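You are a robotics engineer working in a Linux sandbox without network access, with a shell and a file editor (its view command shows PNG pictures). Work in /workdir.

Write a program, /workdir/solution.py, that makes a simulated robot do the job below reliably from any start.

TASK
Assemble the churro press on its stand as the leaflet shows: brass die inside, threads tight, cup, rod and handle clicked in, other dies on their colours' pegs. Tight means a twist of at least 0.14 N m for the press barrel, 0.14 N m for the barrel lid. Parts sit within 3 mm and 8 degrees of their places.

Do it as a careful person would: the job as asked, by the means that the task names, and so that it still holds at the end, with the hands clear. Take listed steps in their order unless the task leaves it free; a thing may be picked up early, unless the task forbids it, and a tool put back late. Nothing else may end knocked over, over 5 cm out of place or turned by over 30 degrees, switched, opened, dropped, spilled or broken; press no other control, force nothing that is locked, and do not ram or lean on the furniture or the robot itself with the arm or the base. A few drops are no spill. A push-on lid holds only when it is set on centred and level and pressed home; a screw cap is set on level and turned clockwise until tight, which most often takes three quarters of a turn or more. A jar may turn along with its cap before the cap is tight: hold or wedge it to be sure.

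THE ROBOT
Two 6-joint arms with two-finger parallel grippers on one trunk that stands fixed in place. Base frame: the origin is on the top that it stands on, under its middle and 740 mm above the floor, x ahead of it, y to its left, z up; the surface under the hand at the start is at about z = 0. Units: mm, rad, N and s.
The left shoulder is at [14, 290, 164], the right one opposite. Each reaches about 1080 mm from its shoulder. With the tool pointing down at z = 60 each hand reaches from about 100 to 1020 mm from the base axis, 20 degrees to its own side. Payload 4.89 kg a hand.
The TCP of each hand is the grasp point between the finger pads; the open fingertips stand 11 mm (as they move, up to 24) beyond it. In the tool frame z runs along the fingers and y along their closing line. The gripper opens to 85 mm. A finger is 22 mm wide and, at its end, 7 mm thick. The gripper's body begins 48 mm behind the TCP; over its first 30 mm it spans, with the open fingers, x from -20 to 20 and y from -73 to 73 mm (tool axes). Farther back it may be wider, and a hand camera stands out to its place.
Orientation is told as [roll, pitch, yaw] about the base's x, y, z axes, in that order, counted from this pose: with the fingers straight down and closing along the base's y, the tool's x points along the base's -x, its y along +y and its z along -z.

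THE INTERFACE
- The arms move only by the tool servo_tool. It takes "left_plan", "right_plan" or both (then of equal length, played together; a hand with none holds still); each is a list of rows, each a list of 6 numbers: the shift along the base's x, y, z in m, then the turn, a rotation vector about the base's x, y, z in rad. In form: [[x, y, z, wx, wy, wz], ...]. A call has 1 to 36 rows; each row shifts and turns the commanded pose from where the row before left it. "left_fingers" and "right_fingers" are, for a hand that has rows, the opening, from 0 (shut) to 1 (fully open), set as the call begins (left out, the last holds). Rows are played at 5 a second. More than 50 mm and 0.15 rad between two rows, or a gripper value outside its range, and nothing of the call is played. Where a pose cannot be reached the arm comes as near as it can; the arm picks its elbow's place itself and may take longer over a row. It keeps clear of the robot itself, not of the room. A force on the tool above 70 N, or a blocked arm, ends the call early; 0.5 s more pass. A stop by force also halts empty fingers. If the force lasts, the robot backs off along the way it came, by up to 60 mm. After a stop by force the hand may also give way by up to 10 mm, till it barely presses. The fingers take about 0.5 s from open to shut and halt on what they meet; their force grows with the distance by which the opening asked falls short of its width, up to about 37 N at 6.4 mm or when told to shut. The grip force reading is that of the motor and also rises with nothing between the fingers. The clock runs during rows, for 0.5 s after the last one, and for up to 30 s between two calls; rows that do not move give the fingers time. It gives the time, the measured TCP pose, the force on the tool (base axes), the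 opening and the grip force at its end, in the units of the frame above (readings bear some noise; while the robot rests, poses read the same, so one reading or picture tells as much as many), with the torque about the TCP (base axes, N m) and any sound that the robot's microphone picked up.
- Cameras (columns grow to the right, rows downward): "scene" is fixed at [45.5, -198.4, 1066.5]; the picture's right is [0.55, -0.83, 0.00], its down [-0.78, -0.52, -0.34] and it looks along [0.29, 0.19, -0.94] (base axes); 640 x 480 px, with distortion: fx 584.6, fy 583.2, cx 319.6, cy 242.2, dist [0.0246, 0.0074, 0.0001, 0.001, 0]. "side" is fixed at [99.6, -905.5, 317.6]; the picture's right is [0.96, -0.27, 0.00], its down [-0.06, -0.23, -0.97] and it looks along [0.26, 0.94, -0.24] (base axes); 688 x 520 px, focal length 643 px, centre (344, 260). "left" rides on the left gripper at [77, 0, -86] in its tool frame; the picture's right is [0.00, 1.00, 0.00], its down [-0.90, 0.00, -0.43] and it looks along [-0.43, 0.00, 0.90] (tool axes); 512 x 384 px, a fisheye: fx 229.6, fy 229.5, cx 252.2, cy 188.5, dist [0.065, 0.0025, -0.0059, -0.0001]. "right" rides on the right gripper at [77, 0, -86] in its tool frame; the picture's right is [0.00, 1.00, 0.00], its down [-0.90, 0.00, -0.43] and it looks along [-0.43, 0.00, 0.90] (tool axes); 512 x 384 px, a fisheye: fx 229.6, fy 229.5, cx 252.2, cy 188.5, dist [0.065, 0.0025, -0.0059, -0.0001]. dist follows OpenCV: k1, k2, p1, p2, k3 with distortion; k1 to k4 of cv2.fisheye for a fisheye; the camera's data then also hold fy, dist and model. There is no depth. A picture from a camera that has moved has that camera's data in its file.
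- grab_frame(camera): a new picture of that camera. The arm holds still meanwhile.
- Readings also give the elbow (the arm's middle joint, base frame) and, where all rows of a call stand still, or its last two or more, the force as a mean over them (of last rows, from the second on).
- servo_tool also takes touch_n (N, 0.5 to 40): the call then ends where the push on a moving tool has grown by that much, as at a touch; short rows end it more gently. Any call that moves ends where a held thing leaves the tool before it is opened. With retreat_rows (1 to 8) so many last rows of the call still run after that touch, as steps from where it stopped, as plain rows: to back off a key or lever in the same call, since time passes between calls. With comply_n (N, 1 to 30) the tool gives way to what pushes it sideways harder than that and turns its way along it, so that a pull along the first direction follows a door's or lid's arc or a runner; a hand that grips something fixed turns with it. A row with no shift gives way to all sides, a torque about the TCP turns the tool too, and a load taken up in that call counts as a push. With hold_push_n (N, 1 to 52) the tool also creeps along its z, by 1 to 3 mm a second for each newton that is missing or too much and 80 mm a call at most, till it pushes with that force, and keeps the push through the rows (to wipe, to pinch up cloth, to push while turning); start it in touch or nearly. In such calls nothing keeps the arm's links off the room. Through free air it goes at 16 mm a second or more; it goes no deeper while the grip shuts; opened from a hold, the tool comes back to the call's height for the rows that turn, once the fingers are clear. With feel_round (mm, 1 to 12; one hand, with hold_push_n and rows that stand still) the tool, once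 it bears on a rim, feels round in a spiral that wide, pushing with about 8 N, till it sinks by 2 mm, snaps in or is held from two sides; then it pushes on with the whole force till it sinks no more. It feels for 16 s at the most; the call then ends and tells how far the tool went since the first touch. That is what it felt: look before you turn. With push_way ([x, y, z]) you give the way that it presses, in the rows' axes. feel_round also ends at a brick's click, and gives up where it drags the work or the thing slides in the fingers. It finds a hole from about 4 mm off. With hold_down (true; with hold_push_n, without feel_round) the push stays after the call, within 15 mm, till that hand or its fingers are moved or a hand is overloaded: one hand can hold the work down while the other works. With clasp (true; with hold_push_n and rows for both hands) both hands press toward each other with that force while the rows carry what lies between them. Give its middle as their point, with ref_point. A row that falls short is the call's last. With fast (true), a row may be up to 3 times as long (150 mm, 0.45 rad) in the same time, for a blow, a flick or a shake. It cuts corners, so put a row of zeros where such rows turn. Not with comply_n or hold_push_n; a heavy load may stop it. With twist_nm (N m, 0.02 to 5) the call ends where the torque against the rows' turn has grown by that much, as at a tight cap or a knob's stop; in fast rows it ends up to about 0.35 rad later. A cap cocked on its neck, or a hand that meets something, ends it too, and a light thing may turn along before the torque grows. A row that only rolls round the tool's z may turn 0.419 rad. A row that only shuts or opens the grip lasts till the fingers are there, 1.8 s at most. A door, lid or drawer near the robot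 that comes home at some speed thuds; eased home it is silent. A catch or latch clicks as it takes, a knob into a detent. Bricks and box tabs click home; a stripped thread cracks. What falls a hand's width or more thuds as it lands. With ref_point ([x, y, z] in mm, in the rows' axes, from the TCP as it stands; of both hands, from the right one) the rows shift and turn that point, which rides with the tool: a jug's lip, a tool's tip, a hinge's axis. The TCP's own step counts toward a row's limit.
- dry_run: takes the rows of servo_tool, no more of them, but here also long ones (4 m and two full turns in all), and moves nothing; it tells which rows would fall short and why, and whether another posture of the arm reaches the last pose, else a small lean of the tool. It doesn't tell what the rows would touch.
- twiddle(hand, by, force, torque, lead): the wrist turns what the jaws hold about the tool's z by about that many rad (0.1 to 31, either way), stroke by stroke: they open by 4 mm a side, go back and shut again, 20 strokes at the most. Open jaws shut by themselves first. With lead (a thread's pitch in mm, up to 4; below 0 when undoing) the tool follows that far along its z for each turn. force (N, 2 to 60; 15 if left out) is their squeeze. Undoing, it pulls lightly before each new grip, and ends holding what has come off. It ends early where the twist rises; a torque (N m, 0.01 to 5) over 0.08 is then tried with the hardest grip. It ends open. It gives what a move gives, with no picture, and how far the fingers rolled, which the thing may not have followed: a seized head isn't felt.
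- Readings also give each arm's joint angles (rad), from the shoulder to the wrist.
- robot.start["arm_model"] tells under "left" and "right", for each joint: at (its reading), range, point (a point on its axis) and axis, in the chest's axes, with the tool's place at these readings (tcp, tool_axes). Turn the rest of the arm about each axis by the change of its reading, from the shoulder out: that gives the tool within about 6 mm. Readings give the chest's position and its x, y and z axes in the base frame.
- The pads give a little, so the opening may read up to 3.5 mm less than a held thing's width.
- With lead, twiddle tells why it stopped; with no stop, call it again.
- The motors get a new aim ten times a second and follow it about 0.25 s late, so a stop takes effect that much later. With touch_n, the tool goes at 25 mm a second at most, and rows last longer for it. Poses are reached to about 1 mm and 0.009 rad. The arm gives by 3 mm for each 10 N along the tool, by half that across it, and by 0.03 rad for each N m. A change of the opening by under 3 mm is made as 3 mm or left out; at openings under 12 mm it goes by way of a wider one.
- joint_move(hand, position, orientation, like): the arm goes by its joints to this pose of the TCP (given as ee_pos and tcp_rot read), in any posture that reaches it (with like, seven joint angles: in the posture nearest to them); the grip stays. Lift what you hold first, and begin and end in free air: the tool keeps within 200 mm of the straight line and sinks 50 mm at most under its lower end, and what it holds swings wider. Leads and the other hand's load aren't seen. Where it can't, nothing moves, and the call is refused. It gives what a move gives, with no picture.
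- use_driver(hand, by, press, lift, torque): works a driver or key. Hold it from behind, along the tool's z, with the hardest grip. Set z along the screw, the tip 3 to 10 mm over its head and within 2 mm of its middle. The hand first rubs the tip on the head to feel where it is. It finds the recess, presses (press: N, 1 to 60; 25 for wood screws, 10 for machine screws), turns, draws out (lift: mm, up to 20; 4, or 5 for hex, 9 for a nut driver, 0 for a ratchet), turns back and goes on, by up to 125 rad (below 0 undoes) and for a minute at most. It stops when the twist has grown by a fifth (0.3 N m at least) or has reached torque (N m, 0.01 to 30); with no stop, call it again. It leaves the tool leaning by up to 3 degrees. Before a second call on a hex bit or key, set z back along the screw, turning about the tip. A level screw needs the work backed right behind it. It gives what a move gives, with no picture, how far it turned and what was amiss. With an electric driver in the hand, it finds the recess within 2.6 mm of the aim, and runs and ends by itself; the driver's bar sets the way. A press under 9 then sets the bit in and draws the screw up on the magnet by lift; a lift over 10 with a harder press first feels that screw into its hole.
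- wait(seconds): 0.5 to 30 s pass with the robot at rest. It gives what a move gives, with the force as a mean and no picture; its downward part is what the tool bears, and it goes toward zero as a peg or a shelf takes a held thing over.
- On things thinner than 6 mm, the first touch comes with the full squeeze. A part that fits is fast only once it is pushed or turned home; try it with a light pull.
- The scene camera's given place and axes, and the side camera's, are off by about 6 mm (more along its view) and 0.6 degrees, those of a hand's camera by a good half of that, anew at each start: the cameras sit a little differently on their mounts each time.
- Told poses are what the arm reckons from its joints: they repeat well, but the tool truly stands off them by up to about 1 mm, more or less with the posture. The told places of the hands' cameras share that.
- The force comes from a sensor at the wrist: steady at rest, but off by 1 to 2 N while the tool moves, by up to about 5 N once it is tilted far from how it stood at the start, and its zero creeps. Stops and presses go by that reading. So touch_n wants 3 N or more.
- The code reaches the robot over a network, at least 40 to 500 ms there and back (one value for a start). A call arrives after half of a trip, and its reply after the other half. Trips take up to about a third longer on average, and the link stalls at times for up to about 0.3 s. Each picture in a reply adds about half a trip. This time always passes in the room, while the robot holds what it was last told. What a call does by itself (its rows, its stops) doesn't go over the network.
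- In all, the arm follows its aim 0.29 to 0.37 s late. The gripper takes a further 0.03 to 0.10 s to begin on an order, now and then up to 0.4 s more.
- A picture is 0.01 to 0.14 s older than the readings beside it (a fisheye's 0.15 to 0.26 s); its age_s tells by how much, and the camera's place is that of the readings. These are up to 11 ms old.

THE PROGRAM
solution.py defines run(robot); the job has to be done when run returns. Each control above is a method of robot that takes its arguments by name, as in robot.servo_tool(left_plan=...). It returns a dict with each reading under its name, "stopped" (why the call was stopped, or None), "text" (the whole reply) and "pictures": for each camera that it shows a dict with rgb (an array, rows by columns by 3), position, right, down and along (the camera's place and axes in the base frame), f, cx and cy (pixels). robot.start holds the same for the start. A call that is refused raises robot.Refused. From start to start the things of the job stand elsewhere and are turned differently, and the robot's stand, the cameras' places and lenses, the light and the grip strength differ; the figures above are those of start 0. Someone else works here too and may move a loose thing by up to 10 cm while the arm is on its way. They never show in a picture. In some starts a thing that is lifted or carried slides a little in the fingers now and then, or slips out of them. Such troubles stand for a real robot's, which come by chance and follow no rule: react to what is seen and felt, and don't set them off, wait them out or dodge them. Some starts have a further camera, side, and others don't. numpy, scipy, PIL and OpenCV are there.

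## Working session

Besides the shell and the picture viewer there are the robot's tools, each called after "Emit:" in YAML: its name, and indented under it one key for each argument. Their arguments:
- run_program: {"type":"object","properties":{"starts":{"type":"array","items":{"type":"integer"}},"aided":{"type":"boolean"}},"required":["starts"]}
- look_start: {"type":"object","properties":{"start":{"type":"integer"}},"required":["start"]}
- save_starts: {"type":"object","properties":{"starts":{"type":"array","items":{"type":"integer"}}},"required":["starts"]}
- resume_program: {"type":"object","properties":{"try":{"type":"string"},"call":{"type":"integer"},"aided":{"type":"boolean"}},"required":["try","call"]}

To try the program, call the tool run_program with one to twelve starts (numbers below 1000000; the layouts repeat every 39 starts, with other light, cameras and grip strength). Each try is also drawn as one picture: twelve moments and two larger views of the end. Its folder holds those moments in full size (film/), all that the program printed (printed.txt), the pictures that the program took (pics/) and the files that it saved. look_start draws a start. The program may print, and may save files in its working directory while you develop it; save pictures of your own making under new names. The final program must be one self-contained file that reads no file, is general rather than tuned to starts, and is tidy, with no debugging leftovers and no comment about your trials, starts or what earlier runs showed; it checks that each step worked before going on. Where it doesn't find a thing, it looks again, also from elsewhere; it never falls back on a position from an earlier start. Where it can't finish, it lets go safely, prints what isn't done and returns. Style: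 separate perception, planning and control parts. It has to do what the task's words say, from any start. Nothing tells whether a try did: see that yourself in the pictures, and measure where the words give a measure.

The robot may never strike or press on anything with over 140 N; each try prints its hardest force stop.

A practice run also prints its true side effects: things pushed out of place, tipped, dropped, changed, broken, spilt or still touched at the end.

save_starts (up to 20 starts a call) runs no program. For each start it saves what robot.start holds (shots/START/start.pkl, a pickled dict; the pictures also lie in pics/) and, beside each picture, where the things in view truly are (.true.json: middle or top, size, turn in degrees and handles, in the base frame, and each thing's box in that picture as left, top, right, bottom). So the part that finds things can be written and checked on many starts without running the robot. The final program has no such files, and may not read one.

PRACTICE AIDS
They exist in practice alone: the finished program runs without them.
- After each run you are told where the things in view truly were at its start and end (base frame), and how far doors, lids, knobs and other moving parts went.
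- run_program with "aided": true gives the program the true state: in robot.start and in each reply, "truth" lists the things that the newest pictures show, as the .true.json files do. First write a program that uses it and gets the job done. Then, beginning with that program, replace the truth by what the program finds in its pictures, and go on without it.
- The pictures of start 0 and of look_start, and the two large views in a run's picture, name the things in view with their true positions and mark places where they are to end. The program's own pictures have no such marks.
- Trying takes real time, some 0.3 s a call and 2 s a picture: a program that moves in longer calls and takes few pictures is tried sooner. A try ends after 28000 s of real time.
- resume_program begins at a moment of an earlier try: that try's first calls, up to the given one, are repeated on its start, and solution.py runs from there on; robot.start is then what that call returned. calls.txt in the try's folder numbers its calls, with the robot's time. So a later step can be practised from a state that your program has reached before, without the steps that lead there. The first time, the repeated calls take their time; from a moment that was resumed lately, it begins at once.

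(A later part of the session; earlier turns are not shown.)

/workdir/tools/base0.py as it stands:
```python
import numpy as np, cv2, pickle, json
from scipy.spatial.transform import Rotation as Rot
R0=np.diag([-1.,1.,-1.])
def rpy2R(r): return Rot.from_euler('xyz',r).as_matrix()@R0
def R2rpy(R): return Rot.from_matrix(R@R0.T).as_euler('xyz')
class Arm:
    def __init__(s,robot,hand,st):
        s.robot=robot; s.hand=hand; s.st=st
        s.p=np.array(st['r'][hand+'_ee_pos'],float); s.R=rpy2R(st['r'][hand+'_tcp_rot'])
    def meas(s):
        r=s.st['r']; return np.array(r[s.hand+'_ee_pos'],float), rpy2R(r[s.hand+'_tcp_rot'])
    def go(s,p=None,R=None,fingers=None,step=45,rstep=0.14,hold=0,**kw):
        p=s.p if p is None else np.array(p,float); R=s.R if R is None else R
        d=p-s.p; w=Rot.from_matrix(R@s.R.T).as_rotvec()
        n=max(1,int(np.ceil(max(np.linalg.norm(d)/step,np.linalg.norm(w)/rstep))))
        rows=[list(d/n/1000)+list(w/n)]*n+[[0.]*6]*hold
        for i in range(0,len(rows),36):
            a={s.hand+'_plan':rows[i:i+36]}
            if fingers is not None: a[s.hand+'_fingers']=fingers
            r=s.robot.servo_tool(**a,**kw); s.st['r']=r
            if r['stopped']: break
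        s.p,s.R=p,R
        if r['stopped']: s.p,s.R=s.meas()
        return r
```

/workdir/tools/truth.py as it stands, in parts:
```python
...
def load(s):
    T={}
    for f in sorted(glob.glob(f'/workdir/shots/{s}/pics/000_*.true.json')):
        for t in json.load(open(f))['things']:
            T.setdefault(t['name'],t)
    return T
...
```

```bash
cd /workdir; ls runs/003_start0 runs/003_start0/pics; cat runs/003_start0/calls.txt | head -8; cat > tools/cam.py <<'E'
import numpy as np, cv2
def project(c,P):
    P=np.asarray(P,float); d=P-np.asarray(c['position'])
    x=d@np.asarray(c['right']); y=d@np.asarray(c['down']); z=d@np.asarray(c['along'])
    fy=c.get('fy',c['f'])
    if c.get('model')=='fisheye':
        r=np.hypot(x,y)+1e-12; th=np.arctan2(r,z); k=c['dist']; t2=th*th
        s=th*(1+t2*(k[0]+t2*(k[1]+t2*(k[2]+t2*k[3]))))/r
        return np.stack([c['cx']+c['f']*x*s,c['cy']+fy*y*s],-1)
    x=x/z;y=y/z
    if 'dist' in c:
        k1,k2,p1,p2,k3=c['dist']; r2=x*x+y*y; s=1+r2*(k1+r2*(k2+r2*k3))
        x,y=x*s+2*p1*x*y+p2*(r2+2*x*x), y*s+p1*(r2+2*y*y)+2*p2*x*y
    return np.stack([c['cx']+c['f']*x,c['cy']+fy*y],-1)
def plane_view(c,o,u,v,w,h,res):
    a=(np.arange(int(w*res))+.5)/res-w/2; b=(np.arange(int(h*res))+.5)/res-h/2
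    P=np.asarray(o,float)+a[None,:,None]*np.asarray(u,float)+b[:,None,None]*np.asarray(v,float)
    m=project(c,P).astype(np.float32)
    return cv2.remap(c['rgb'],m[...,0],m[...,1],cv2.INTER_CUBIC)
E
python3 -c "
import pickle,cv2,numpy as np,sys
sys.path.insert(0,'tools')
from cam import *
D='runs/003_start0/'
ims=[pickle.load(open(D+f'leaf{k}.pkl','rb'))['rgb'][::-1,::-1,::-1] for k in range(12)]
cv2.imwrite('view/a.jpg',np.vstack([np.hstack(ims[r*4:r*4+4]) for r in range(3)]))
"
```

```text
runs/003_start0:
a.pkl
calls.txt
film
film.png
leaf0.pkl
leaf1.pkl
leaf10.pkl
leaf11.pkl
leaf2.pkl
leaf3.pkl
leaf4.pkl
leaf5.pkl
leaf6.pkl
leaf7.pkl
leaf8.pkl
leaf9.pkl
pics
printed.txt
solution.py

runs/003_start0/pics:
000_left.json
000_left.png
000_right.json
000_right.png
000_scene.json
000_scene.png
000_side.json
000_side.png
002_left.json
002_left.png
004_left.json
004_left.png
006_left.json
006_left.png
009_left.json
009_left.png
011_left.json
011_left.png
013_left.json
013_left.png
016_left.json
016_left.png
018_left.json
018_left.png
020_left.json
020_left.png
022_left.json
022_left.png
025_left.json
025_left.png
027_left.json
027_left.png
029_left.json
029_left.png
1 1.5 s servo_tool
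2 1.6 s grab_frame
3 3.3 s servo_tool
4 3.4 s grab_frame
5 4.9 s servo_tool
6 4.9 s grab_frame
7 6.3 s servo_tool
8 6.3 s grab_frame
```

View /workdir/view/a.jpg

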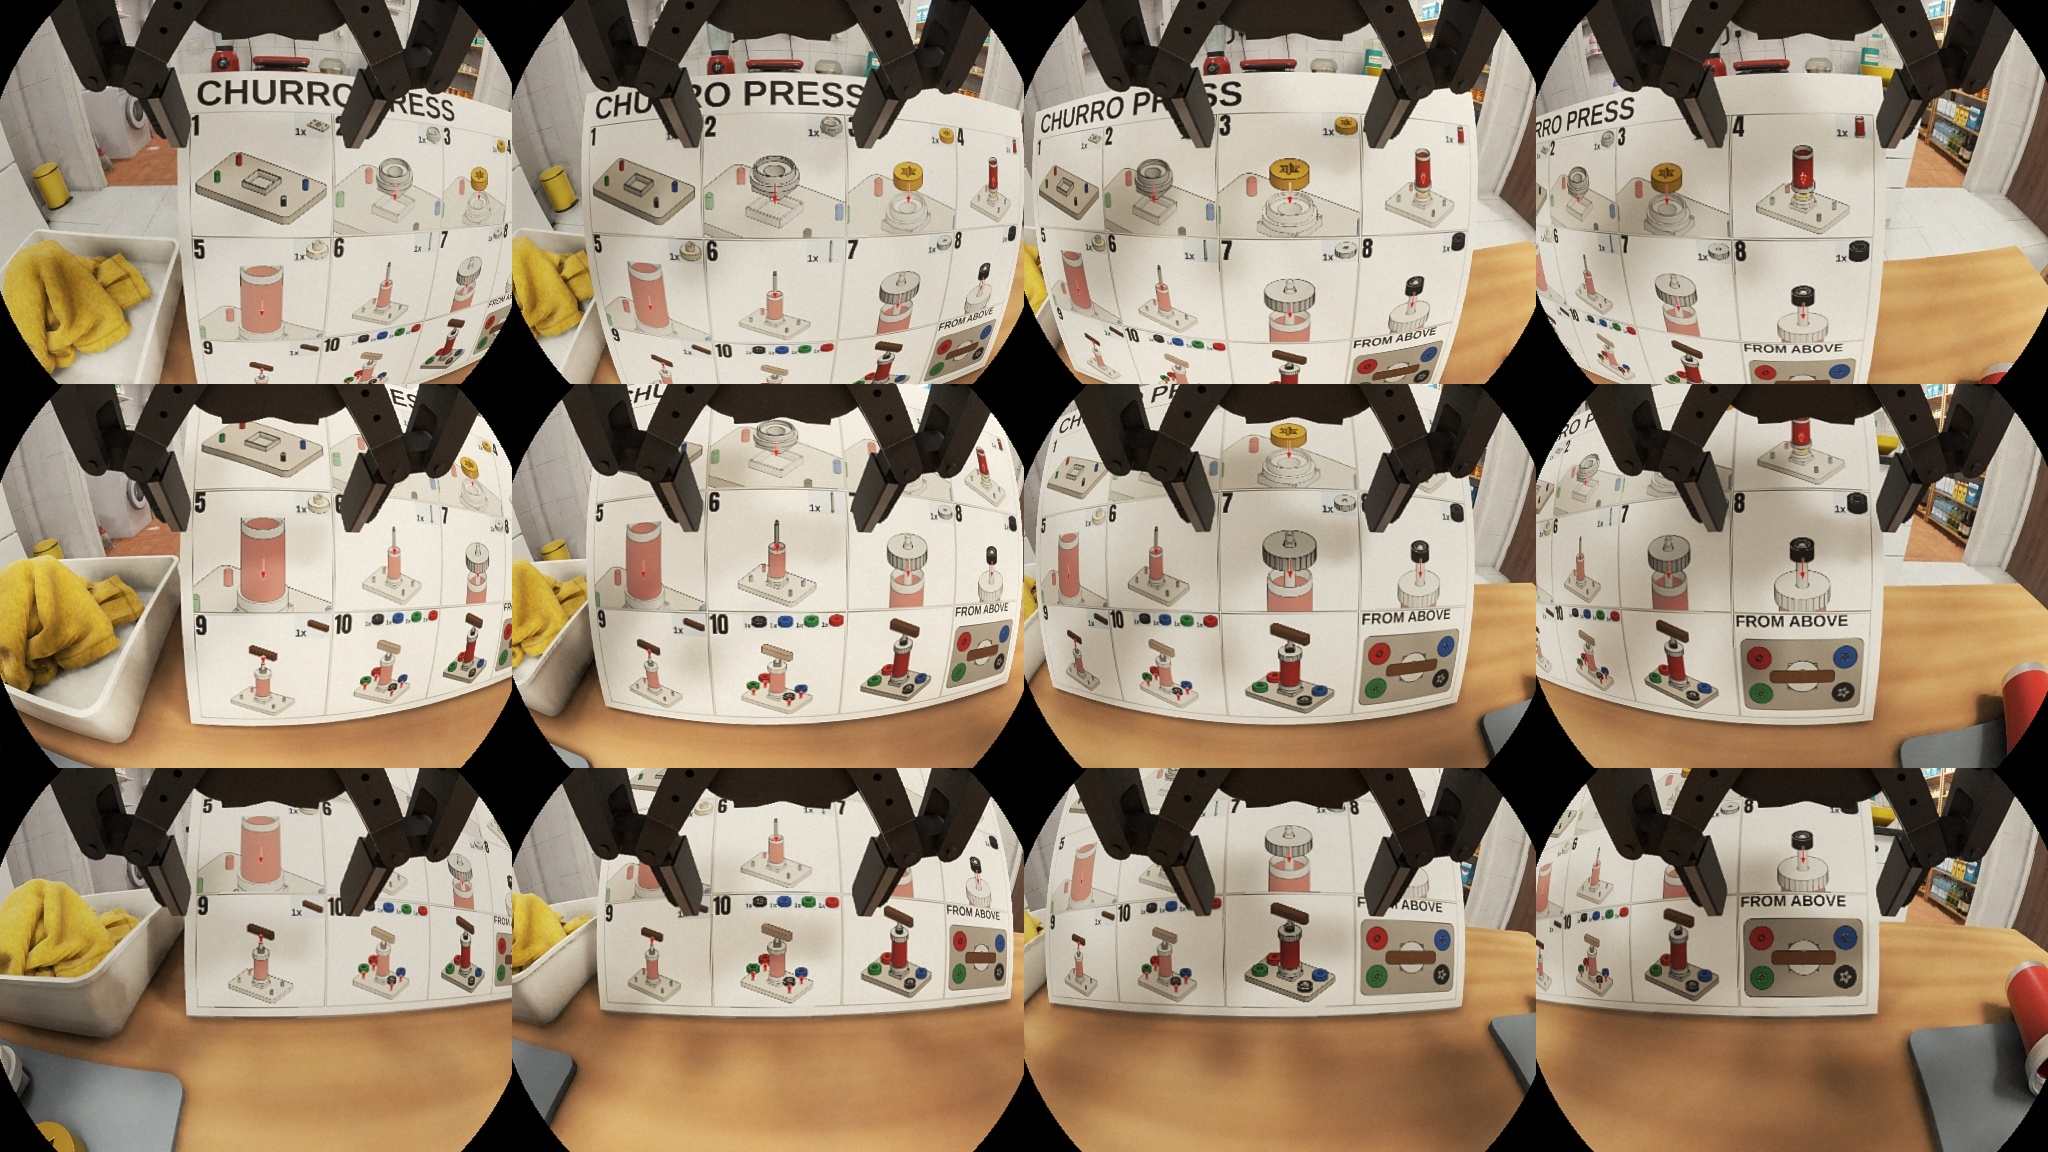

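```bash
cd /workdir; python3 -c "
import pickle,cv2,numpy as np,sys
D='runs/003_start0/'
ims=[pickle.load(open(D+f'leaf{k}.pkl','rb'))['rgb'][::-1,::-1,::-1] for k in range(12)]
def crop(k,x,y): return cv2.resize(ims[k][y-70:y+70,x-75:x+75],None,fx=3.3,fy=3.3,interpolation=cv2.INTER_CUBIC)
cs=[crop(0,262,178),crop(1,262,178),crop(2,268,178),crop(3,268,178),crop(4,262,168),crop(5,262,168),crop(6,268,168),crop(7,268,168),crop(8,262,185),crop(9,262,185),crop(10,268,185),crop(11,268,185)]
cv2.imwrite('view/a.jpg',np.vstack([np.hstack(cs[r*4:r*4+4]) for r in range(3)]))
"
```

```text
(no output)
```

View /workdir/view/a.jpg

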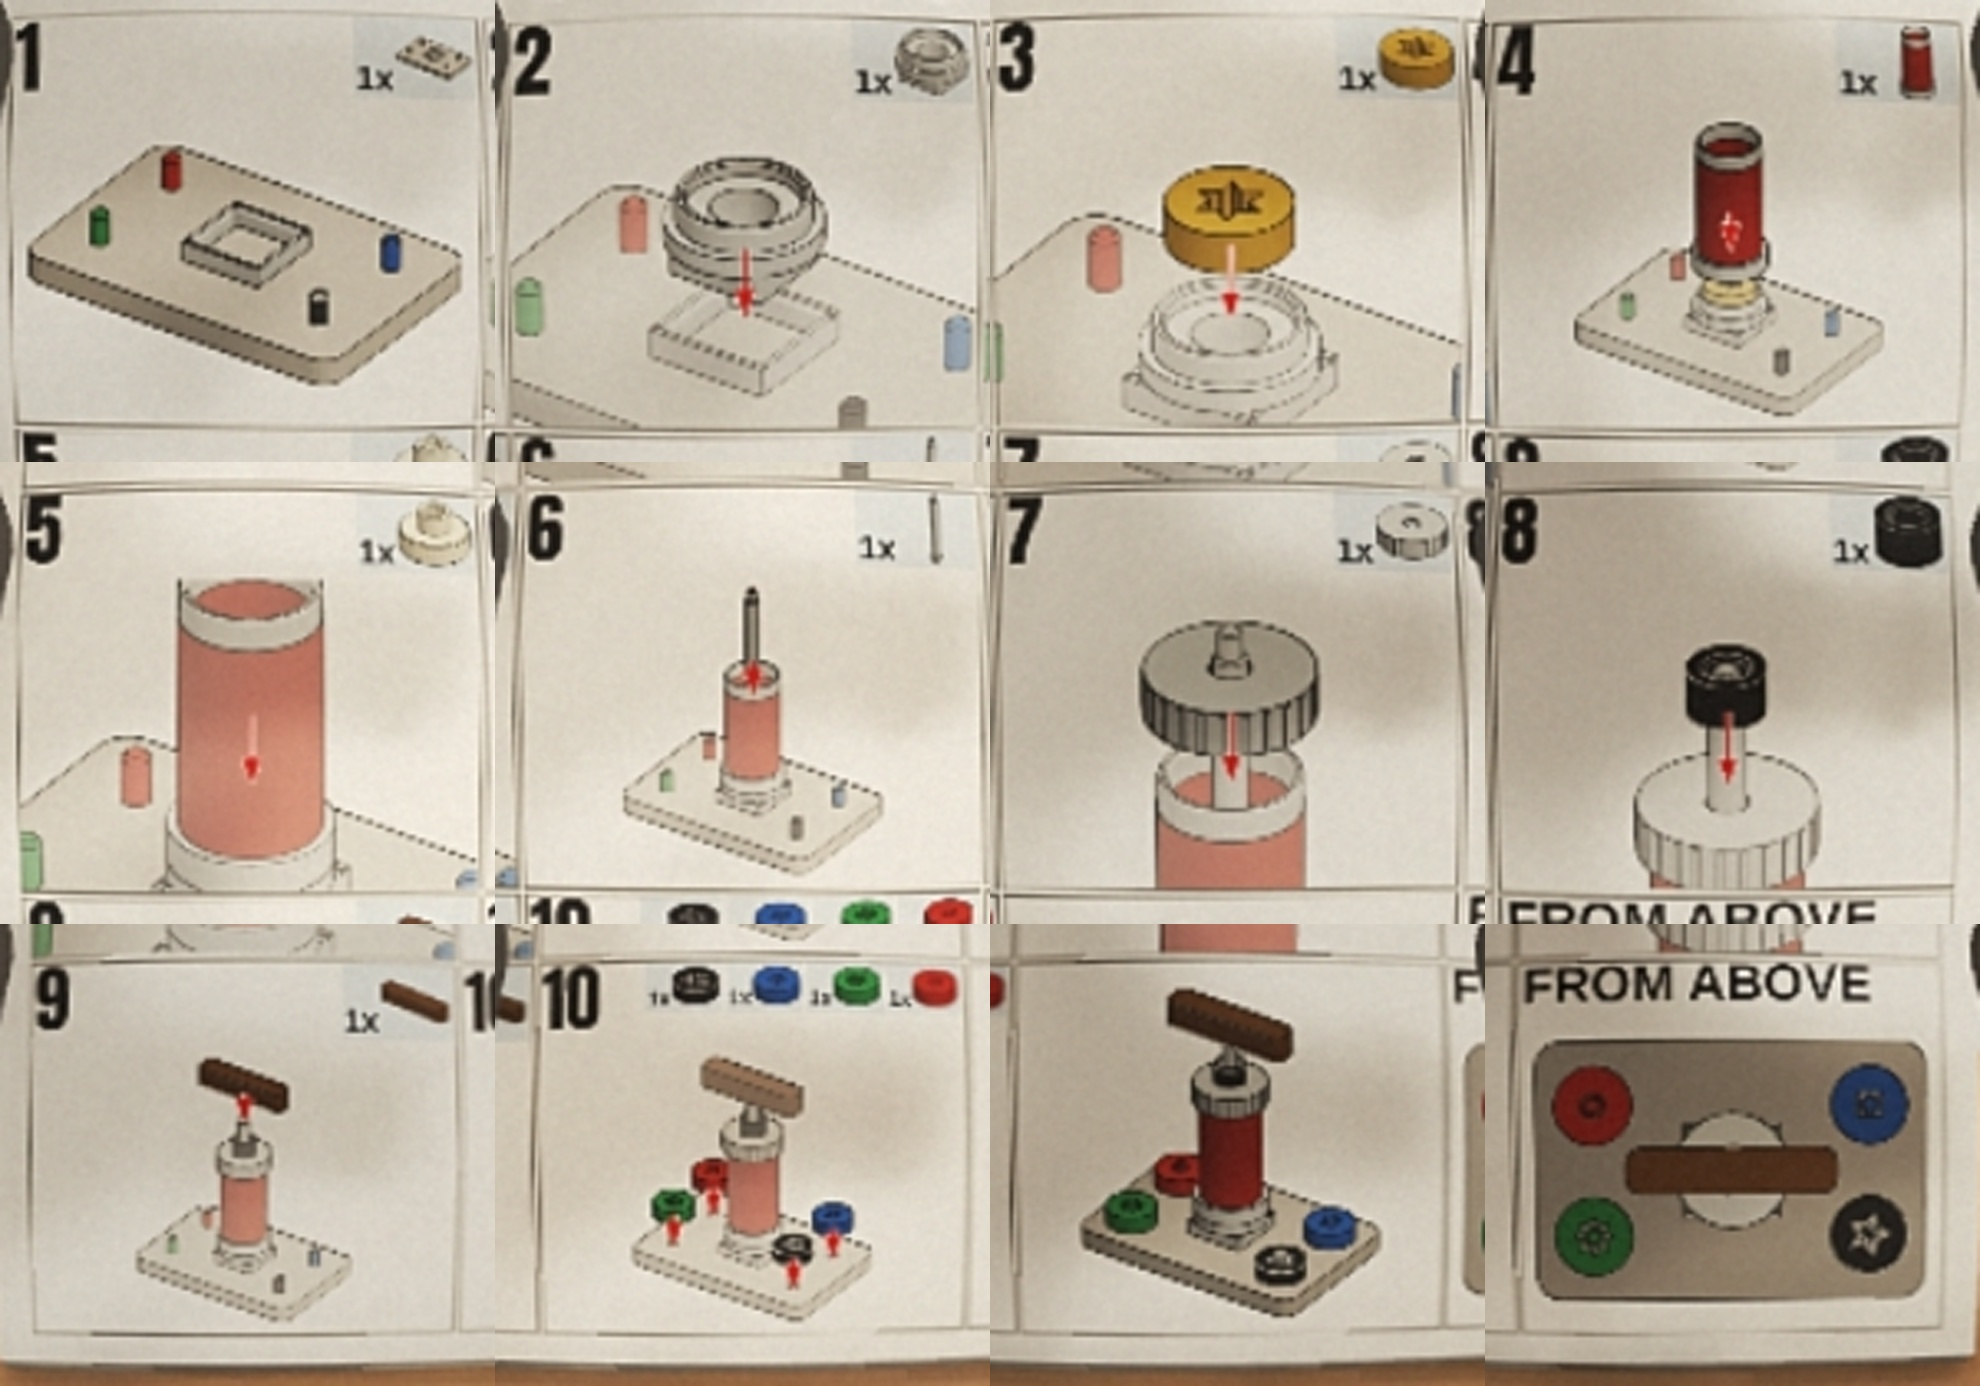

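```bash
cd /workdir; cat tools/base0.py > solution.py; cat >> solution.py <<'E'
CAM=np.array([77,0,-86.]); AL=np.array([-0.43,0,0.903])
def run(robot):
    st={'r':robot.start}
    T={t['name']:t for t in robot.start['truth']}
    L=Arm(robot,'left',st); R=Arm(robot,'right',st)
    def pic(h,name):
        r=robot.grab_frame(camera=h); p=r['pictures'][h]
        pickle.dump(p,open(name+'.pkl','wb'))
        return r
    def look(A,name,c,yaw,pitch,dist,up=0.0):
        Rr=rpy2R([0,pitch,yaw])
        a=Rr@(Rot.from_euler('y',up).as_matrix()@AL)
        cam=np.array(c,float)-a*dist
        p=cam-Rr@CAM
        A.go([A.p[0],A.p[1],max(A.p[2],200)])
        A.go([p[0],p[1],max(p[2],200)],Rr)
        r=A.go(p,Rr,hold=1); print(name,p.round(),r[A.hand+'_ee_pos'],r['stopped'])
        pic(A.hand,name)
    L.go([380,200,300],rpy2R([0,0,0])); R.go([380,-300,300],rpy2R([0,0,0]))
    c=lambda n:np.array(T[n]['centre'])
    look(L,'stand0',c('marble stand'),0,0.44,200)
    look(L,'stand1',c('marble stand'),0,0.0,170)
    look(L,'stand2',c('marble stand'),-1.57,0.0,170)
    look(L,'stand3',c('marble stand'),-1.57,-0.4,190,0.35)
    look(L,'cup0',c('nozzle cup'),0,0.44,120)
    look(L,'cup1',c('nozzle cup'),0,-0.4,150,0.45)
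    look(L,'cup2',c('nozzle cup'),-0.8,-0.4,150,0.45)
    look(L,'die0',c('brass churro die'),0,0.44,115)
    look(L,'die1',c('black churro die'),0,0.44,115)
    look(L,'die2',c('green churro die'),0,0.44,115)
    look(L,'die3',c('blue churro die'),0,0.44,115)
    L.go([380,300,300],rpy2R([0,0,0]))
    look(R,'piston0',c('piston'),0,0.44,115)
    look(R,'piston1',c('piston'),0,-0.2,130,0.4)
    look(R,'lid0',c('barrel lid'),0,0.44,115)
    look(R,'lid1',c('barrel lid'),0,-0.2,130,0.4)
    look(R,'ring0',c('buffer ring'),0,0.44,115)
    look(R,'handle0',c('cross handle'),0,0.44,130)
    look(R,'rod0',c('piston rod')+[0,0,67],0,0.44,115)
    look(R,'rod1',c('piston rod')+[0,0,60],0,-0.7,150,0.3)
    look(R,'barrel0',c('press barrel'),0,0.44,170)
    look(R,'barrel1',c('press barrel'),-1.08,-0.3,170,0.4)
E
```

```text
(no output)
```

Emit:
run_program:
  starts: [0]
  aided: true

```text
start 0: the program ran to its end; ended at 109 s after 87 calls; force stops 1, the hardest at 128 N; side effects: none; picture: runs/004_start0/film.png
truly, at the start (base frame, mm): marble stand middle [227.0, 86.0, 19.0], turned 170.0 degrees; red churro die middle [109.0, 231.0, 7.0], turned 157.0 degrees; green churro die middle [309.0, 210.0, 13.0], turned 81.0 degrees; blue churro die middle [264.0, 408.0, 15.0], turned -167.0 degrees; black churro die middle [325.0, 345.0, 15.0], turned -90.0 degrees; brass churro die middle [399.0, 280.0, 15.0], turned 47.0 degrees; piston middle [319.0, -332.0, 21.0], turned -38.0 degrees; buffer ring middle [306.0, -418.0, 16.0], turned -173.0 degrees; nozzle cup middle [425.0, 355.0, 23.0], turned -90.0 degrees; press barrel middle [471.0, -321.0, 35.0], turned -29.0 degrees; piston rod middle [442.0, -395.0, 76.0], turned -93.0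 degrees; barrel lid middle [370.0, -223.0, 17.0], turned -81.0 degrees; cross handle middle [256.0, -206.0, 19.0], turned 26.0 degrees; churro press leaflet middle [620.0, 20.0, 133.0], turned -90.0 degrees; churro press board middle [352.0, -315.0, 10.0], turned -93.0 degrees; yellow t-shirt middle [608.0, 435.0, 36.0], its own corners (two of the hem, then the upper outer ends) [[529.0, 430.0, 5.0], [601.0, 439.0, 5.0], [657.0, 336.0, 5.0], [553.0, 511.0, 5.0]], the middle of its top edge [692.0, 413.0, 9.0], 20% lying open
truly, at the end (base frame, mm): marble stand middle [227.0, 86.0, 19.0], turned 170.0 degrees; red churro die middle [109.0, 231.0, 7.0], turned 157.0 degrees; green churro die middle [310.0, 209.0, 13.0], turned 80.0 degrees; blue churro die middle [264.0, 407.0, 15.0], turned -166.0 degrees; black churro die middle [325.0, 344.0, 15.0], turned -90.0 degrees; brass churro die middle [399.0, 279.0, 15.0], turned 47.0 degrees; piston middle [320.0, -332.0, 21.0], turned -38.0 degrees; buffer ring middle [306.0, -418.0, 16.0], turned -173.0 degrees; nozzle cup middle [421.0, 387.0, 23.0], turned -94.0 degrees; press barrel middle [469.0, -325.0, 35.0], turned -100.0 degrees; piston rod middle [442.0, -395.0, 76.0], turned -93.0 degrees; barrel lid middle [370.0, -223.0, 17.0], turned -81.0 degrees; cross handle middle [256.0, -206.0, 19.0], turned 26.0 degrees; churro press board middle [352.0, -315.0, 10.0], turned -93.0 degrees; churro press board middle [325.0, 334.0, 4.0], turned -90.0 degrees; yellow t-shirt middle [608.0, 435.0, 36.0], its own corners (two of the hem, then the upper outer ends) [[529.0, 430.0, 5.0], [601.0, 439.0, 5.0], [657.0, 336.0, 5.0], [553.0, 511.0, 5.0]], the middle of its top edge [692.0, 413.0, 9.0], 20% lying open
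stand0 [259.  86. 108.] [259.2, 85.6, 108.3] None
stand1 [231.  86.  87.] [230.3, 86.3, 86.8] None
stand2 [227.  82.  87.] [226.7, 82.5, 87.2] None
stand3 [227.  72. 137.] [227.1, 72.2, 137.0] None
cup0 [458. 355.  32.] [457.1, 355.9, 34.2] None
cup1 [472. 355. 112.] [471.3, 355.6, 112.0] None
cup2 [458. 321. 112.] [456.2, 321.9, 112.5] None
die0 [432. 280.  19.] [430.1, 280.7, 22.0] None
die1 [358. 345.  19.] [355.9, 346.0, 22.0] None
die2 [342. 210.  17.] [339.5, 210.8, 20.8] None
die3 [297. 408.  19.] [295.3, 409.2, 21.7] None
piston0 [ 352. -332.   25.] [350.8, -332.2, 25.7] None
piston1 [ 380. -332.   78.] [379.6, -331.9, 78.2] None
lid0 [ 403. -223.   21.] [402.0, -224.0, 38.5] stopped in row 5 (right hand): the force on the tool passed its limit at 128 N (the readings are from after the stop); the commanded pose is now the measured one
lid1 [ 431. -223.   74.] [430.9, -223.0, 74.7] None
ring0 [ 339. -418.   20.] [338.0, -417.6, 21.5] None
handle0 [ 288. -206.   38.] [288.1, -206.1, 38.8] None
rod0 [ 475. -395.  147.] [474.9, -394.5, 147.8] None
rod1 [ 444. -395.  219.] [443.9, -394.1, 219.8] None
barrel0 [ 503. -321.   94.] [503.1, -320.9, 94.3] None
barrel1 [ 491. -358.  136.] [490.6, -357.5, 136.0] None
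```

```bash
cd /workdir; cat > tools/mont.py <<'E'
import pickle,cv2,numpy as np,sys
def mont(ims,cols,out,labels=None):
    h=max(i.shape[0] for i in ims); w=max(i.shape[1] for i in ims)
    rows=(len(ims)+cols-1)//cols
    M=np.zeros((rows*h,cols*w,3),np.uint8)
    for k,i in enumerate(ims):
        y,x=k//cols*h,k%cols*w
        M[y:y+i.shape[0],x:x+i.shape[1]]=i
        if labels: cv2.putText(M,str(labels[k]),(x+3,y+15),0,0.5,(255,0,255),1,cv2.LINE_AA)
    cv2.imwrite(out,M,[cv2.IMWRITE_JPEG_QUALITY,92])
E
python3 -c "
import sys; sys.path.insert(0,'tools')
from mont import *
D='runs/004_start0/'
N='stand0 stand1 stand2 stand3 cup0 cup1 cup2 die0 die1 die2 die3 piston0 piston1 lid1 ring0 handle0 rod0 rod1 barrel0 barrel1'.split()
ims=[pickle.load(open(D+n+'.pkl','rb'))['rgb'][::-1,::-1,::-1][60:,60:-60] for n in N]
mont(ims,5,'view/a.jpg',N)
"
```

```text
(no output)
```

View /workdir/view/a.jpg

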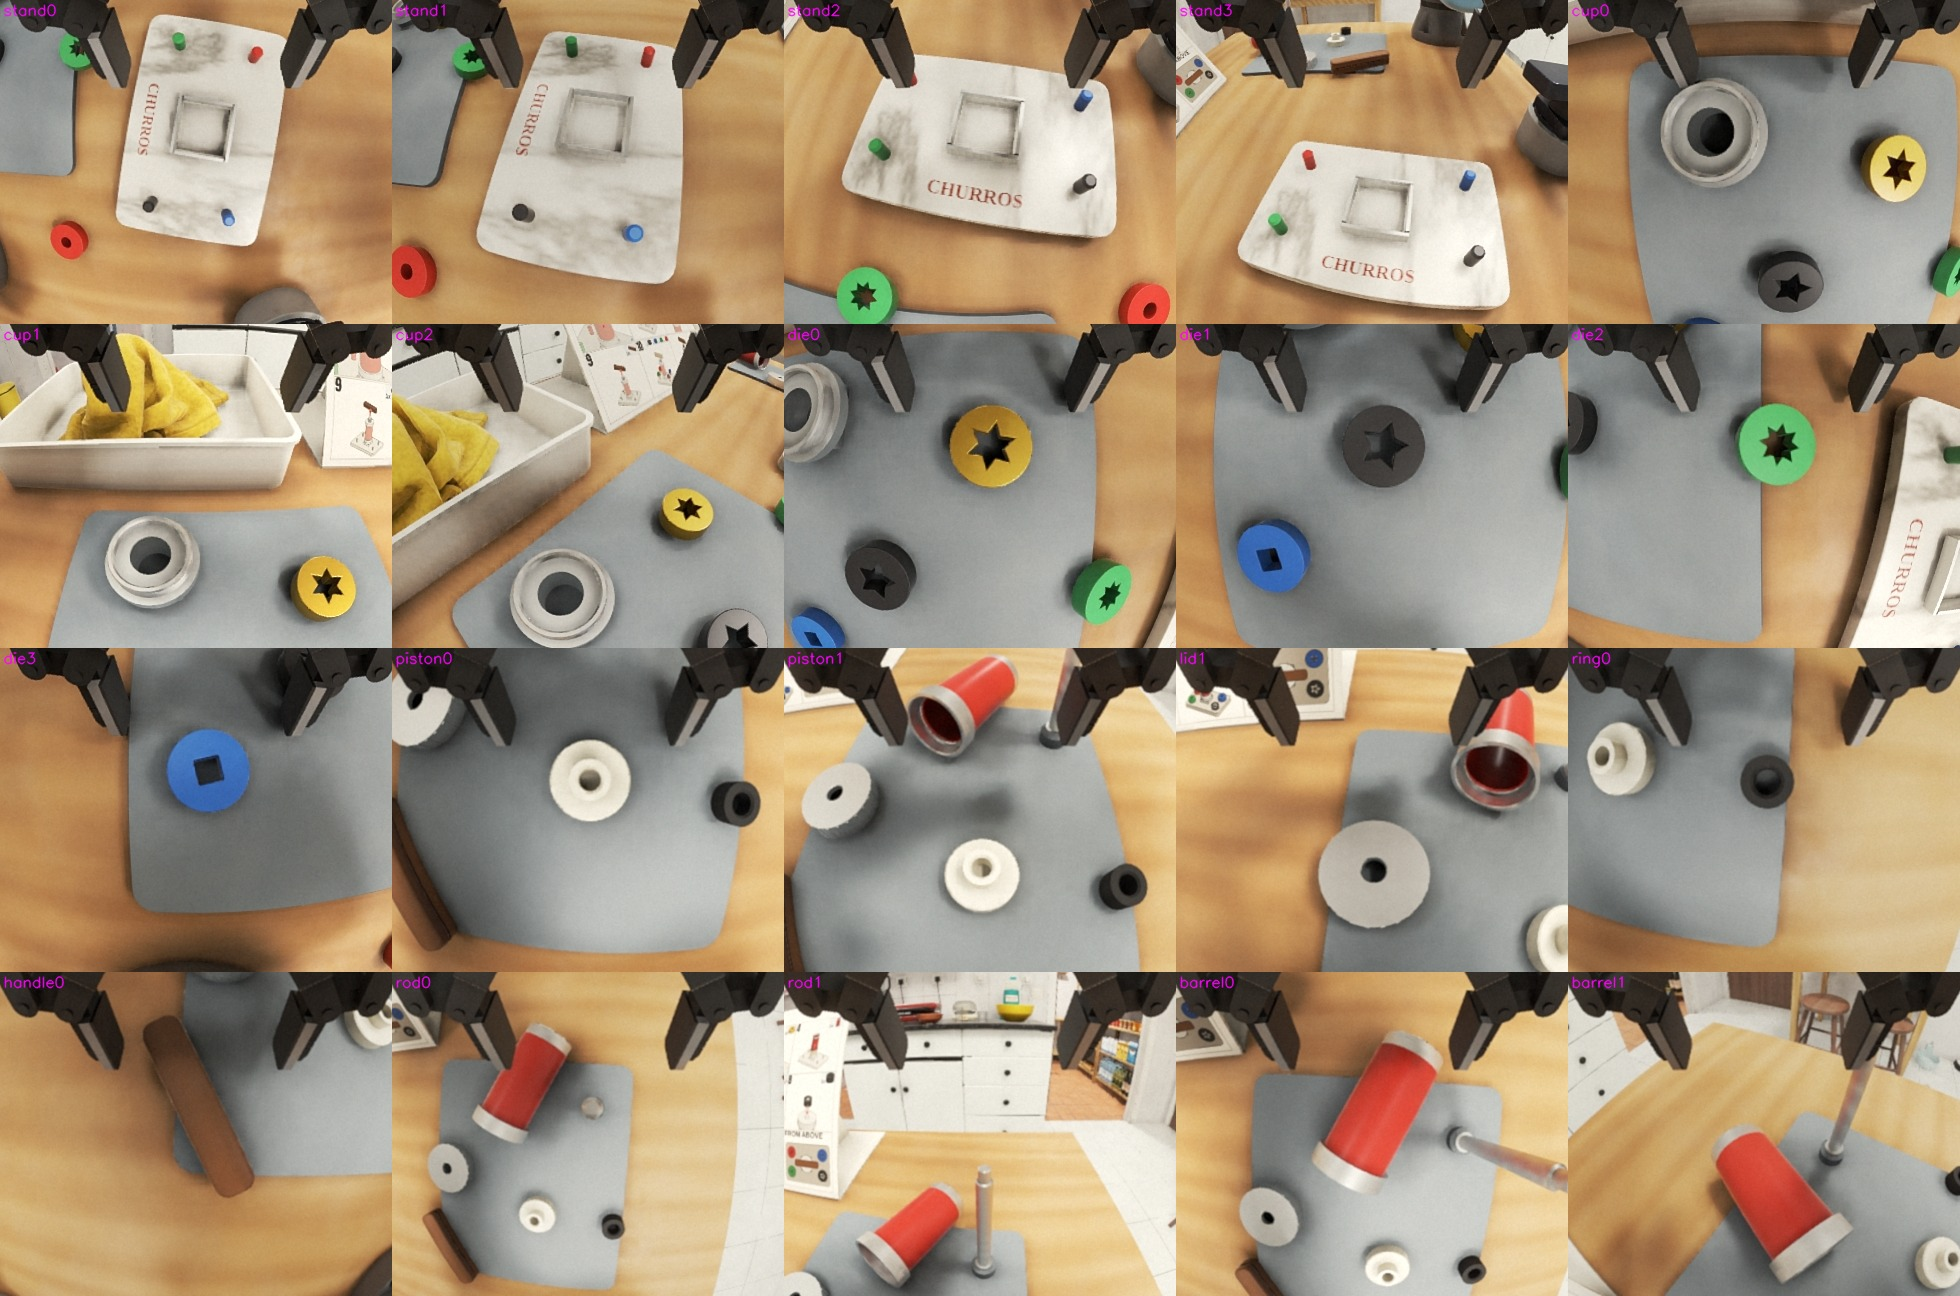

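View /workdir/runs/004_start0/film.png

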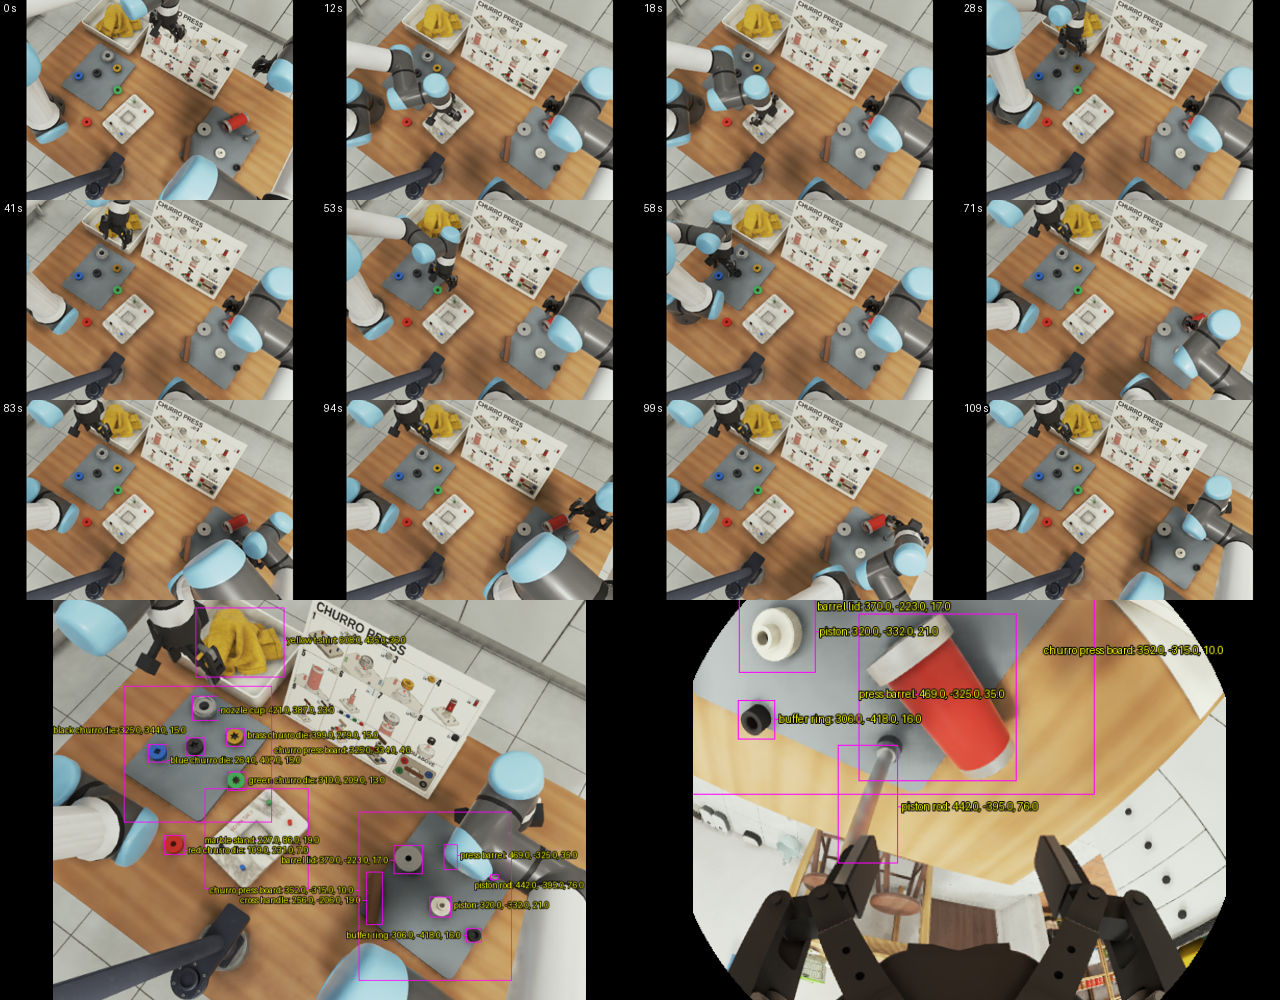

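```bash
cd /workdir; ls -la runs/004_start0/film | head; python3 -c "
import pickle,numpy as np
np.set_printoptions(precision=2,suppress=True,linewidth=200)
for s in range(29):
    d=pickle.load(open(f'shots/{s}/start.pkl','rb'))
    P=d['pictures']
    print(s,list(P),P['scene']['position'],P['scene']['f'],P['scene']['rgb'].shape[:2],P['left']['f'],P['left']['rgb'].shape[:2],d['left_ee_pos'],d['right_ee_pos'],d['chest position'],d['arm_model']['left']['point'][0],d['arm_model']['right']['point'][0], P['side']['position'] if 'side' in P else None)
"
```

```text
total 3320
drwxr-xr-x 2 agent agent   4096 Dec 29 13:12 .
drwxr-xr-x 4 agent agent   4096 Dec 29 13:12 ..
-rw-r--r-- 1 agent agent 282773 Jan  1  1970 00_0s.png
-rw-r--r-- 1 agent agent 278910 Jan  1  1970 01_12s.png
-rw-r--r-- 1 agent agent 278821 Jan  1  1970 02_18s.png
-rw-r--r-- 1 agent agent 275907 Jan  1  1970 03_28s.png
-rw-r--r-- 1 agent agent 278686 Jan  1  1970 04_41s.png
-rw-r--r-- 1 agent agent 277138 Jan  1  1970 05_53s.png
-rw-r--r-- 1 agent agent 281044 Jan  1  1970 06_58s.png
0 ['scene', 'right', 'left', 'side'] [  45.5 -198.4 1066.5] 584.6 (480, 640) 229.6 (384, 512) [552.1, 102.6, 249.5] [569.0, -316.4, 283.6] [-0.1, -0.0, 164.1] [60.0, 420.0, 0.0] [60.0, -420.0, 0.0] [  99.6 -905.5  317.6]
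1 ['scene', 'right', 'left', 'side'] [ 111.3  -14.3 1149.2] 543.6 (480, 640) 229.6 (384, 512) [556.1, 72.4, 312.6] [481.6, -529.9, 324.5] [-0.1, -0.0, 163.9] [60.0, 420.0, 0.0] [60.0, -420.0, 0.0] [115.6 850.7 536.4]
2 ['scene', 'right', 'left', 'side'] [ -38.4 -100.  1076. ] 549.2 (480, 640) 229.6 (384, 512) [554.9, 78.6, 331.9] [417.3, -435.2, 337.7] [0.0, 0.0, 163.9] [60.0, 420.0, 0.0] [60.0, -420.0, 0.0] [ -3.7 826.8 453.6]
3 ['scene', 'right', 'left', 'side'] [ 220.3 -186.9 1183. ] 455.0 (480, 640) 229.6 (384, 512) [466.8, 86.2, 351.4] [586.8, -510.9, 288.5] [0.0, -0.1, 164.0] [60.0, 420.0, 0.0] [60.0, -420.0, 0.0] [-118.6  809.9  559. ]
4 ['scene', 'right', 'left', 'side'] [ 337.6 -333.1 1238.1] 402.2 (480, 640) 229.6 (384, 512) [560.5, 28.6, 309.4] [205.7, -781.9, 341.9] [-0.0, -0.1, 164.1] [60.0, 420.0, 0.0] [60.0, -420.0, 0.0] [ 60.  767.7 610.5]
5 ['scene', 'right', 'left', 'side'] [ 120.9 -314.2 1076.9] 504.5 (480, 640) 229.6 (384, 512) [386.1, -47.7, 338.6] [508.7, -570.6, 246.1] [-0.1, -0.0, 163.8] [60.0, 420.0, 0.0] [60.0, -420.0, 0.0] [-33.9 698.6 418.9]
6 ['scene', 'right', 'left', 'side'] [ 101.6 -265.  1069.6] 502.3 (480, 640) 229.6 (384, 512) [551.4, 104.8, 326.9] [468.8, -469.6, 278.5] [0.0, 0.1, 164.0] [60.0, 420.0, 0.0] [60.0, -420.0, 0.0] [548.5 799.8 439.7]
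7 ['scene', 'right', 'left', 'side'] [  66.  -171.3 1069.2] 567.8 (480, 640) 229.6 (384, 512) [542.7, 142.7, 271.7] [556.3, -296.8, 300.1] [0.0, -0.2, 163.8] [60.0, 420.0, 0.0] [60.0, -420.0, 0.0] [ 24.6 856.  471. ]
8 ['scene', 'right', 'left', 'side'] [ 237.9 -101.3 1185.5] 501.6 (480, 640) 229.6 (384, 512) [551.8, 98.5, 338.8] [649.6, -455.4, 314.4] [-0.1, 0.0, 164.0] [60.0, 420.0, 0.0] [60.0, -420.0, 0.0] [ 64.3 952.8 372. ]
9 ['scene', 'right', 'left', 'side'] [  96.7 -295.3 1104.2] 579.6 (480, 640) 229.6 (384, 512) [548.5, 118.3, 277.5] [565.1, -429.2, 286.4] [-0.1, 0.1, 163.9] [60.0, 420.0, 0.0] [60.0, -420.0, 0.0] [232.4 854.3 541.1]
10 ['scene', 'right', 'left', 'side'] [ 504.8 -377.5 1152.1] 460.5 (480, 640) 229.6 (384, 512) [598.3, 115.4, 271.5] [629.9, -501.4, 340.8] [-0.1, -0.2, 164.0] [60.0, 420.0, 0.0] [60.0, -420.0, 0.0] [-17.6 820.1 722.2]
11 ['scene', 'right', 'left', 'side'] [ 112.4 -248.8 1132. ] 598.3 (480, 640) 229.6 (384, 512) [555.2, 81.3, 336.0] [610.7, -449.9, 330.4] [-0.2, -0.1, 163.9] [60.0, 420.0, 0.0] [60.0, -420.0, 0.0] [  9.8 919.8 398.5]
12 ['scene', 'right', 'left', 'side'] [  53.4   34.9 1128.9] 527.4 (480, 640) 229.6 (384, 512) [540.3, 150.3, 313.5] [578.6, -309.4, 336.4] [0.1, -0.1, 164.0] [60.0, 420.0, 0.0] [60.0, -420.0, 0.0] [  14.8 -839.   516.1]
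13 ['scene', 'right', 'left', 'side'] [-98.3   5.1 835.6] 241.1 (480, 640) 229.6 (384, 512) [640.6, 96.9, 258.7] [624.7, -476.3, 336.1] [-0.2, 0.1, 164.0] [60.0, 420.0, 0.0] [60.0, -420.0, 0.0] [ 683.3 1234.9  508.1]
14 ['scene', 'right', 'left', 'side'] [  12.3 -226.7 1044.1] 578.6 (480, 640) 229.6 (384, 512) [559.5, 41.3, 281.3] [426.4, -424.8, 324.0] [-0.0, -0.0, 163.9] [60.0, 420.0, 0.0] [60.0, -420.0, 0.0] [ 631.2 -870.7  318.1]
15 ['scene', 'right', 'left', 'side'] [  -3.8  -79.8 1103.2] 486.8 (480, 640) 229.6 (384, 512) [549.9, 109.2, 280.6] [506.1, -241.7, 328.8] [-0.1, -0.1, 163.9] [60.0, 420.0, 0.0] [60.0, -420.0, 0.0] [ 63.2 960.3 332.9]
16 ['scene', 'right', 'left', 'side'] [ 241.6 -134.6 1133.1] 528.1 (480, 640) 229.6 (384, 512) [589.9, 168.3, 284.3] [568.2, -302.2, 273.3] [-0.1, 0.0, 164.0] [60.0, 420.0, 0.0] [60.0, -420.0, 0.0] [-495.2 1422.3  827.9]
17 ['scene', 'right', 'left', 'side'] [  24.5 -162.4 1110.9] 482.9 (480, 640) 229.6 (384, 512) [548.5, 117.9, 338.1] [499.7, -255.1, 352.8] [-0.0, -0.0, 164.1] [60.0, 420.0, 0.0] [60.0, -420.0, 0.0] [ 767.6 -773.   366.5]
18 ['scene', 'right', 'left', 'side'] [   5.1  -25.7 1175.5] 476.3 (480, 640) 229.6 (384, 512) [396.6, 835.4, 290.6] [535.1, -167.3, 297.8] [0.3, -0.0, 163.9] [60.0, 420.0, 0.0] [60.0, -420.0, 0.0] [  20.3 -704.3  605.7]
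19 ['scene', 'right', 'left', 'side'] [   9.6    0.2 1099. ] 558.5 (480, 640) 229.6 (384, 512) [474.9, 8.6, 274.9] [451.7, -417.8, 309.3] [0.2, 0.1, 164.1] [60.0, 420.0, 0.0] [60.0, -420.0, 0.0] [-138.  1089.2  592.7]
20 ['scene', 'right', 'left', 'side'] [ 397.5 -468.9 1107.8] 461.8 (480, 640) 229.6 (384, 512) [627.9, 55.7, 257.8] [567.1, -567.7, 280.3] [0.0, -0.1, 163.9] [60.0, 420.0, 0.0] [60.0, -420.0, 0.0] [ 81.9 890.1 336.3]
21 ['scene', 'right', 'left', 'side'] [  91.7 -353.3 1104.8] 564.4 (480, 640) 229.6 (384, 512) [557.2, 64.4, 335.7] [520.5, -496.4, 331.1] [-0.1, -0.2, 164.0] [60.0, 420.0, 0.0] [60.0, -420.0, 0.0] [ -930.4 -1811.6   807. ]
22 ['scene', 'right', 'left', 'side'] [  20.6 -146.8 1113. ] 488.5 (480, 640) 229.6 (384, 512) [558.3, 54.6, 348.9] [557.1, -464.6, 259.2] [-0.0, -0.1, 164.0] [60.0, 420.0, 0.0] [60.0, -420.0, 0.0] [683.1 843.7 452.8]
23 ['scene', 'right', 'left', 'side'] [ 122.8  -69.9 1128.7] 560.8 (480, 640) 229.6 (384, 512) [560.4, -20.8, 335.8] [456.6, -389.9, 315.8] [0.0, 0.1, 164.1] [60.0, 420.0, 0.0] [60.0, -420.0, 0.0] [150.  770.  486.7]
24 ['scene', 'right', 'left', 'side'] [  70.  -141.7 1068.8] 545.6 (480, 640) 229.6 (384, 512) [549.2, 113.6, 294.4] [597.9, -381.4, 289.6] [0.2, 0.0, 164.1] [60.0, 420.0, 0.0] [60.0, -420.0, 0.0] [116.7 877.1 367.8]
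25 ['scene', 'right', 'left', 'side'] [-95.6  -7.9 838.1] 323.4 (480, 640) 229.6 (384, 512) [387.8, -24.2, 330.7] [511.2, -589.6, 317.9] [0.1, 0.2, 164.1] [60.0, 420.0, 0.0] [60.0, -420.0, 0.0] [527.4 858.2 370.2]
26 ['scene', 'right', 'left', 'side'] [ 573.5 -221.2 1141.7] 513.6 (480, 640) 229.6 (384, 512) [387.1, -30.4, 328.5] [357.3, -520.0, 257.8] [0.0, -0.2, 164.0] [60.0, 420.0, 0.0] [60.0, -420.0, 0.0] [ -82.3 1072.   615.5]
27 ['scene', 'right', 'left', 'side'] [  58.1 -158.5 1060.9] 488.0 (480, 640) 229.6 (384, 512) [591.9, 175.1, 304.8] [562.8, -283.7, 277.7] [0.1, -0.0, 163.9] [60.0, 420.0, 0.0] [60.0, -420.0, 0.0] [ 128.8 -836.9  378.4]
28 ['scene', 'right', 'left', 'side'] [  87.5 -289.3 1137.4] 641.3 (480, 640) 229.6 (384, 512) [474.5, 10.4, 293.5] [544.2, -540.9, 266.0] [-0.0, 0.0, 164.1] [60.0, 420.0, 0.0] [60.0, -420.0, 0.0] [157.4 878.1 534.6]
```

```bash
cd /workdir; python3 -c "
import sys; sys.path.insert(0,'tools')
from mont import *; from cam import *
D='runs/004_start0/'
a=np.radians(170); u=[np.cos(a),np.sin(a),0]; v=[np.sin(a),-np.cos(a),0]
ims=[]
for n in 'stand0 stand1 stand2 stand3'.split():
    c=pickle.load(open(D+n+'.pkl','rb'))
    im=plane_view(c,[227,86,18],u,v,230,160,4)[...,::-1].copy()
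    for x in range(-110,111,10):
        for y in range(-70,71,10):
            cv2.circle(im,(int((x+115)*4),int((80-y)*4)),1 if x%50 or y%50 else 2,(255,0,255),-1)
    ims.append(im)
mont(ims,2,'view/a.jpg')
"
```

```text
(no output)
```

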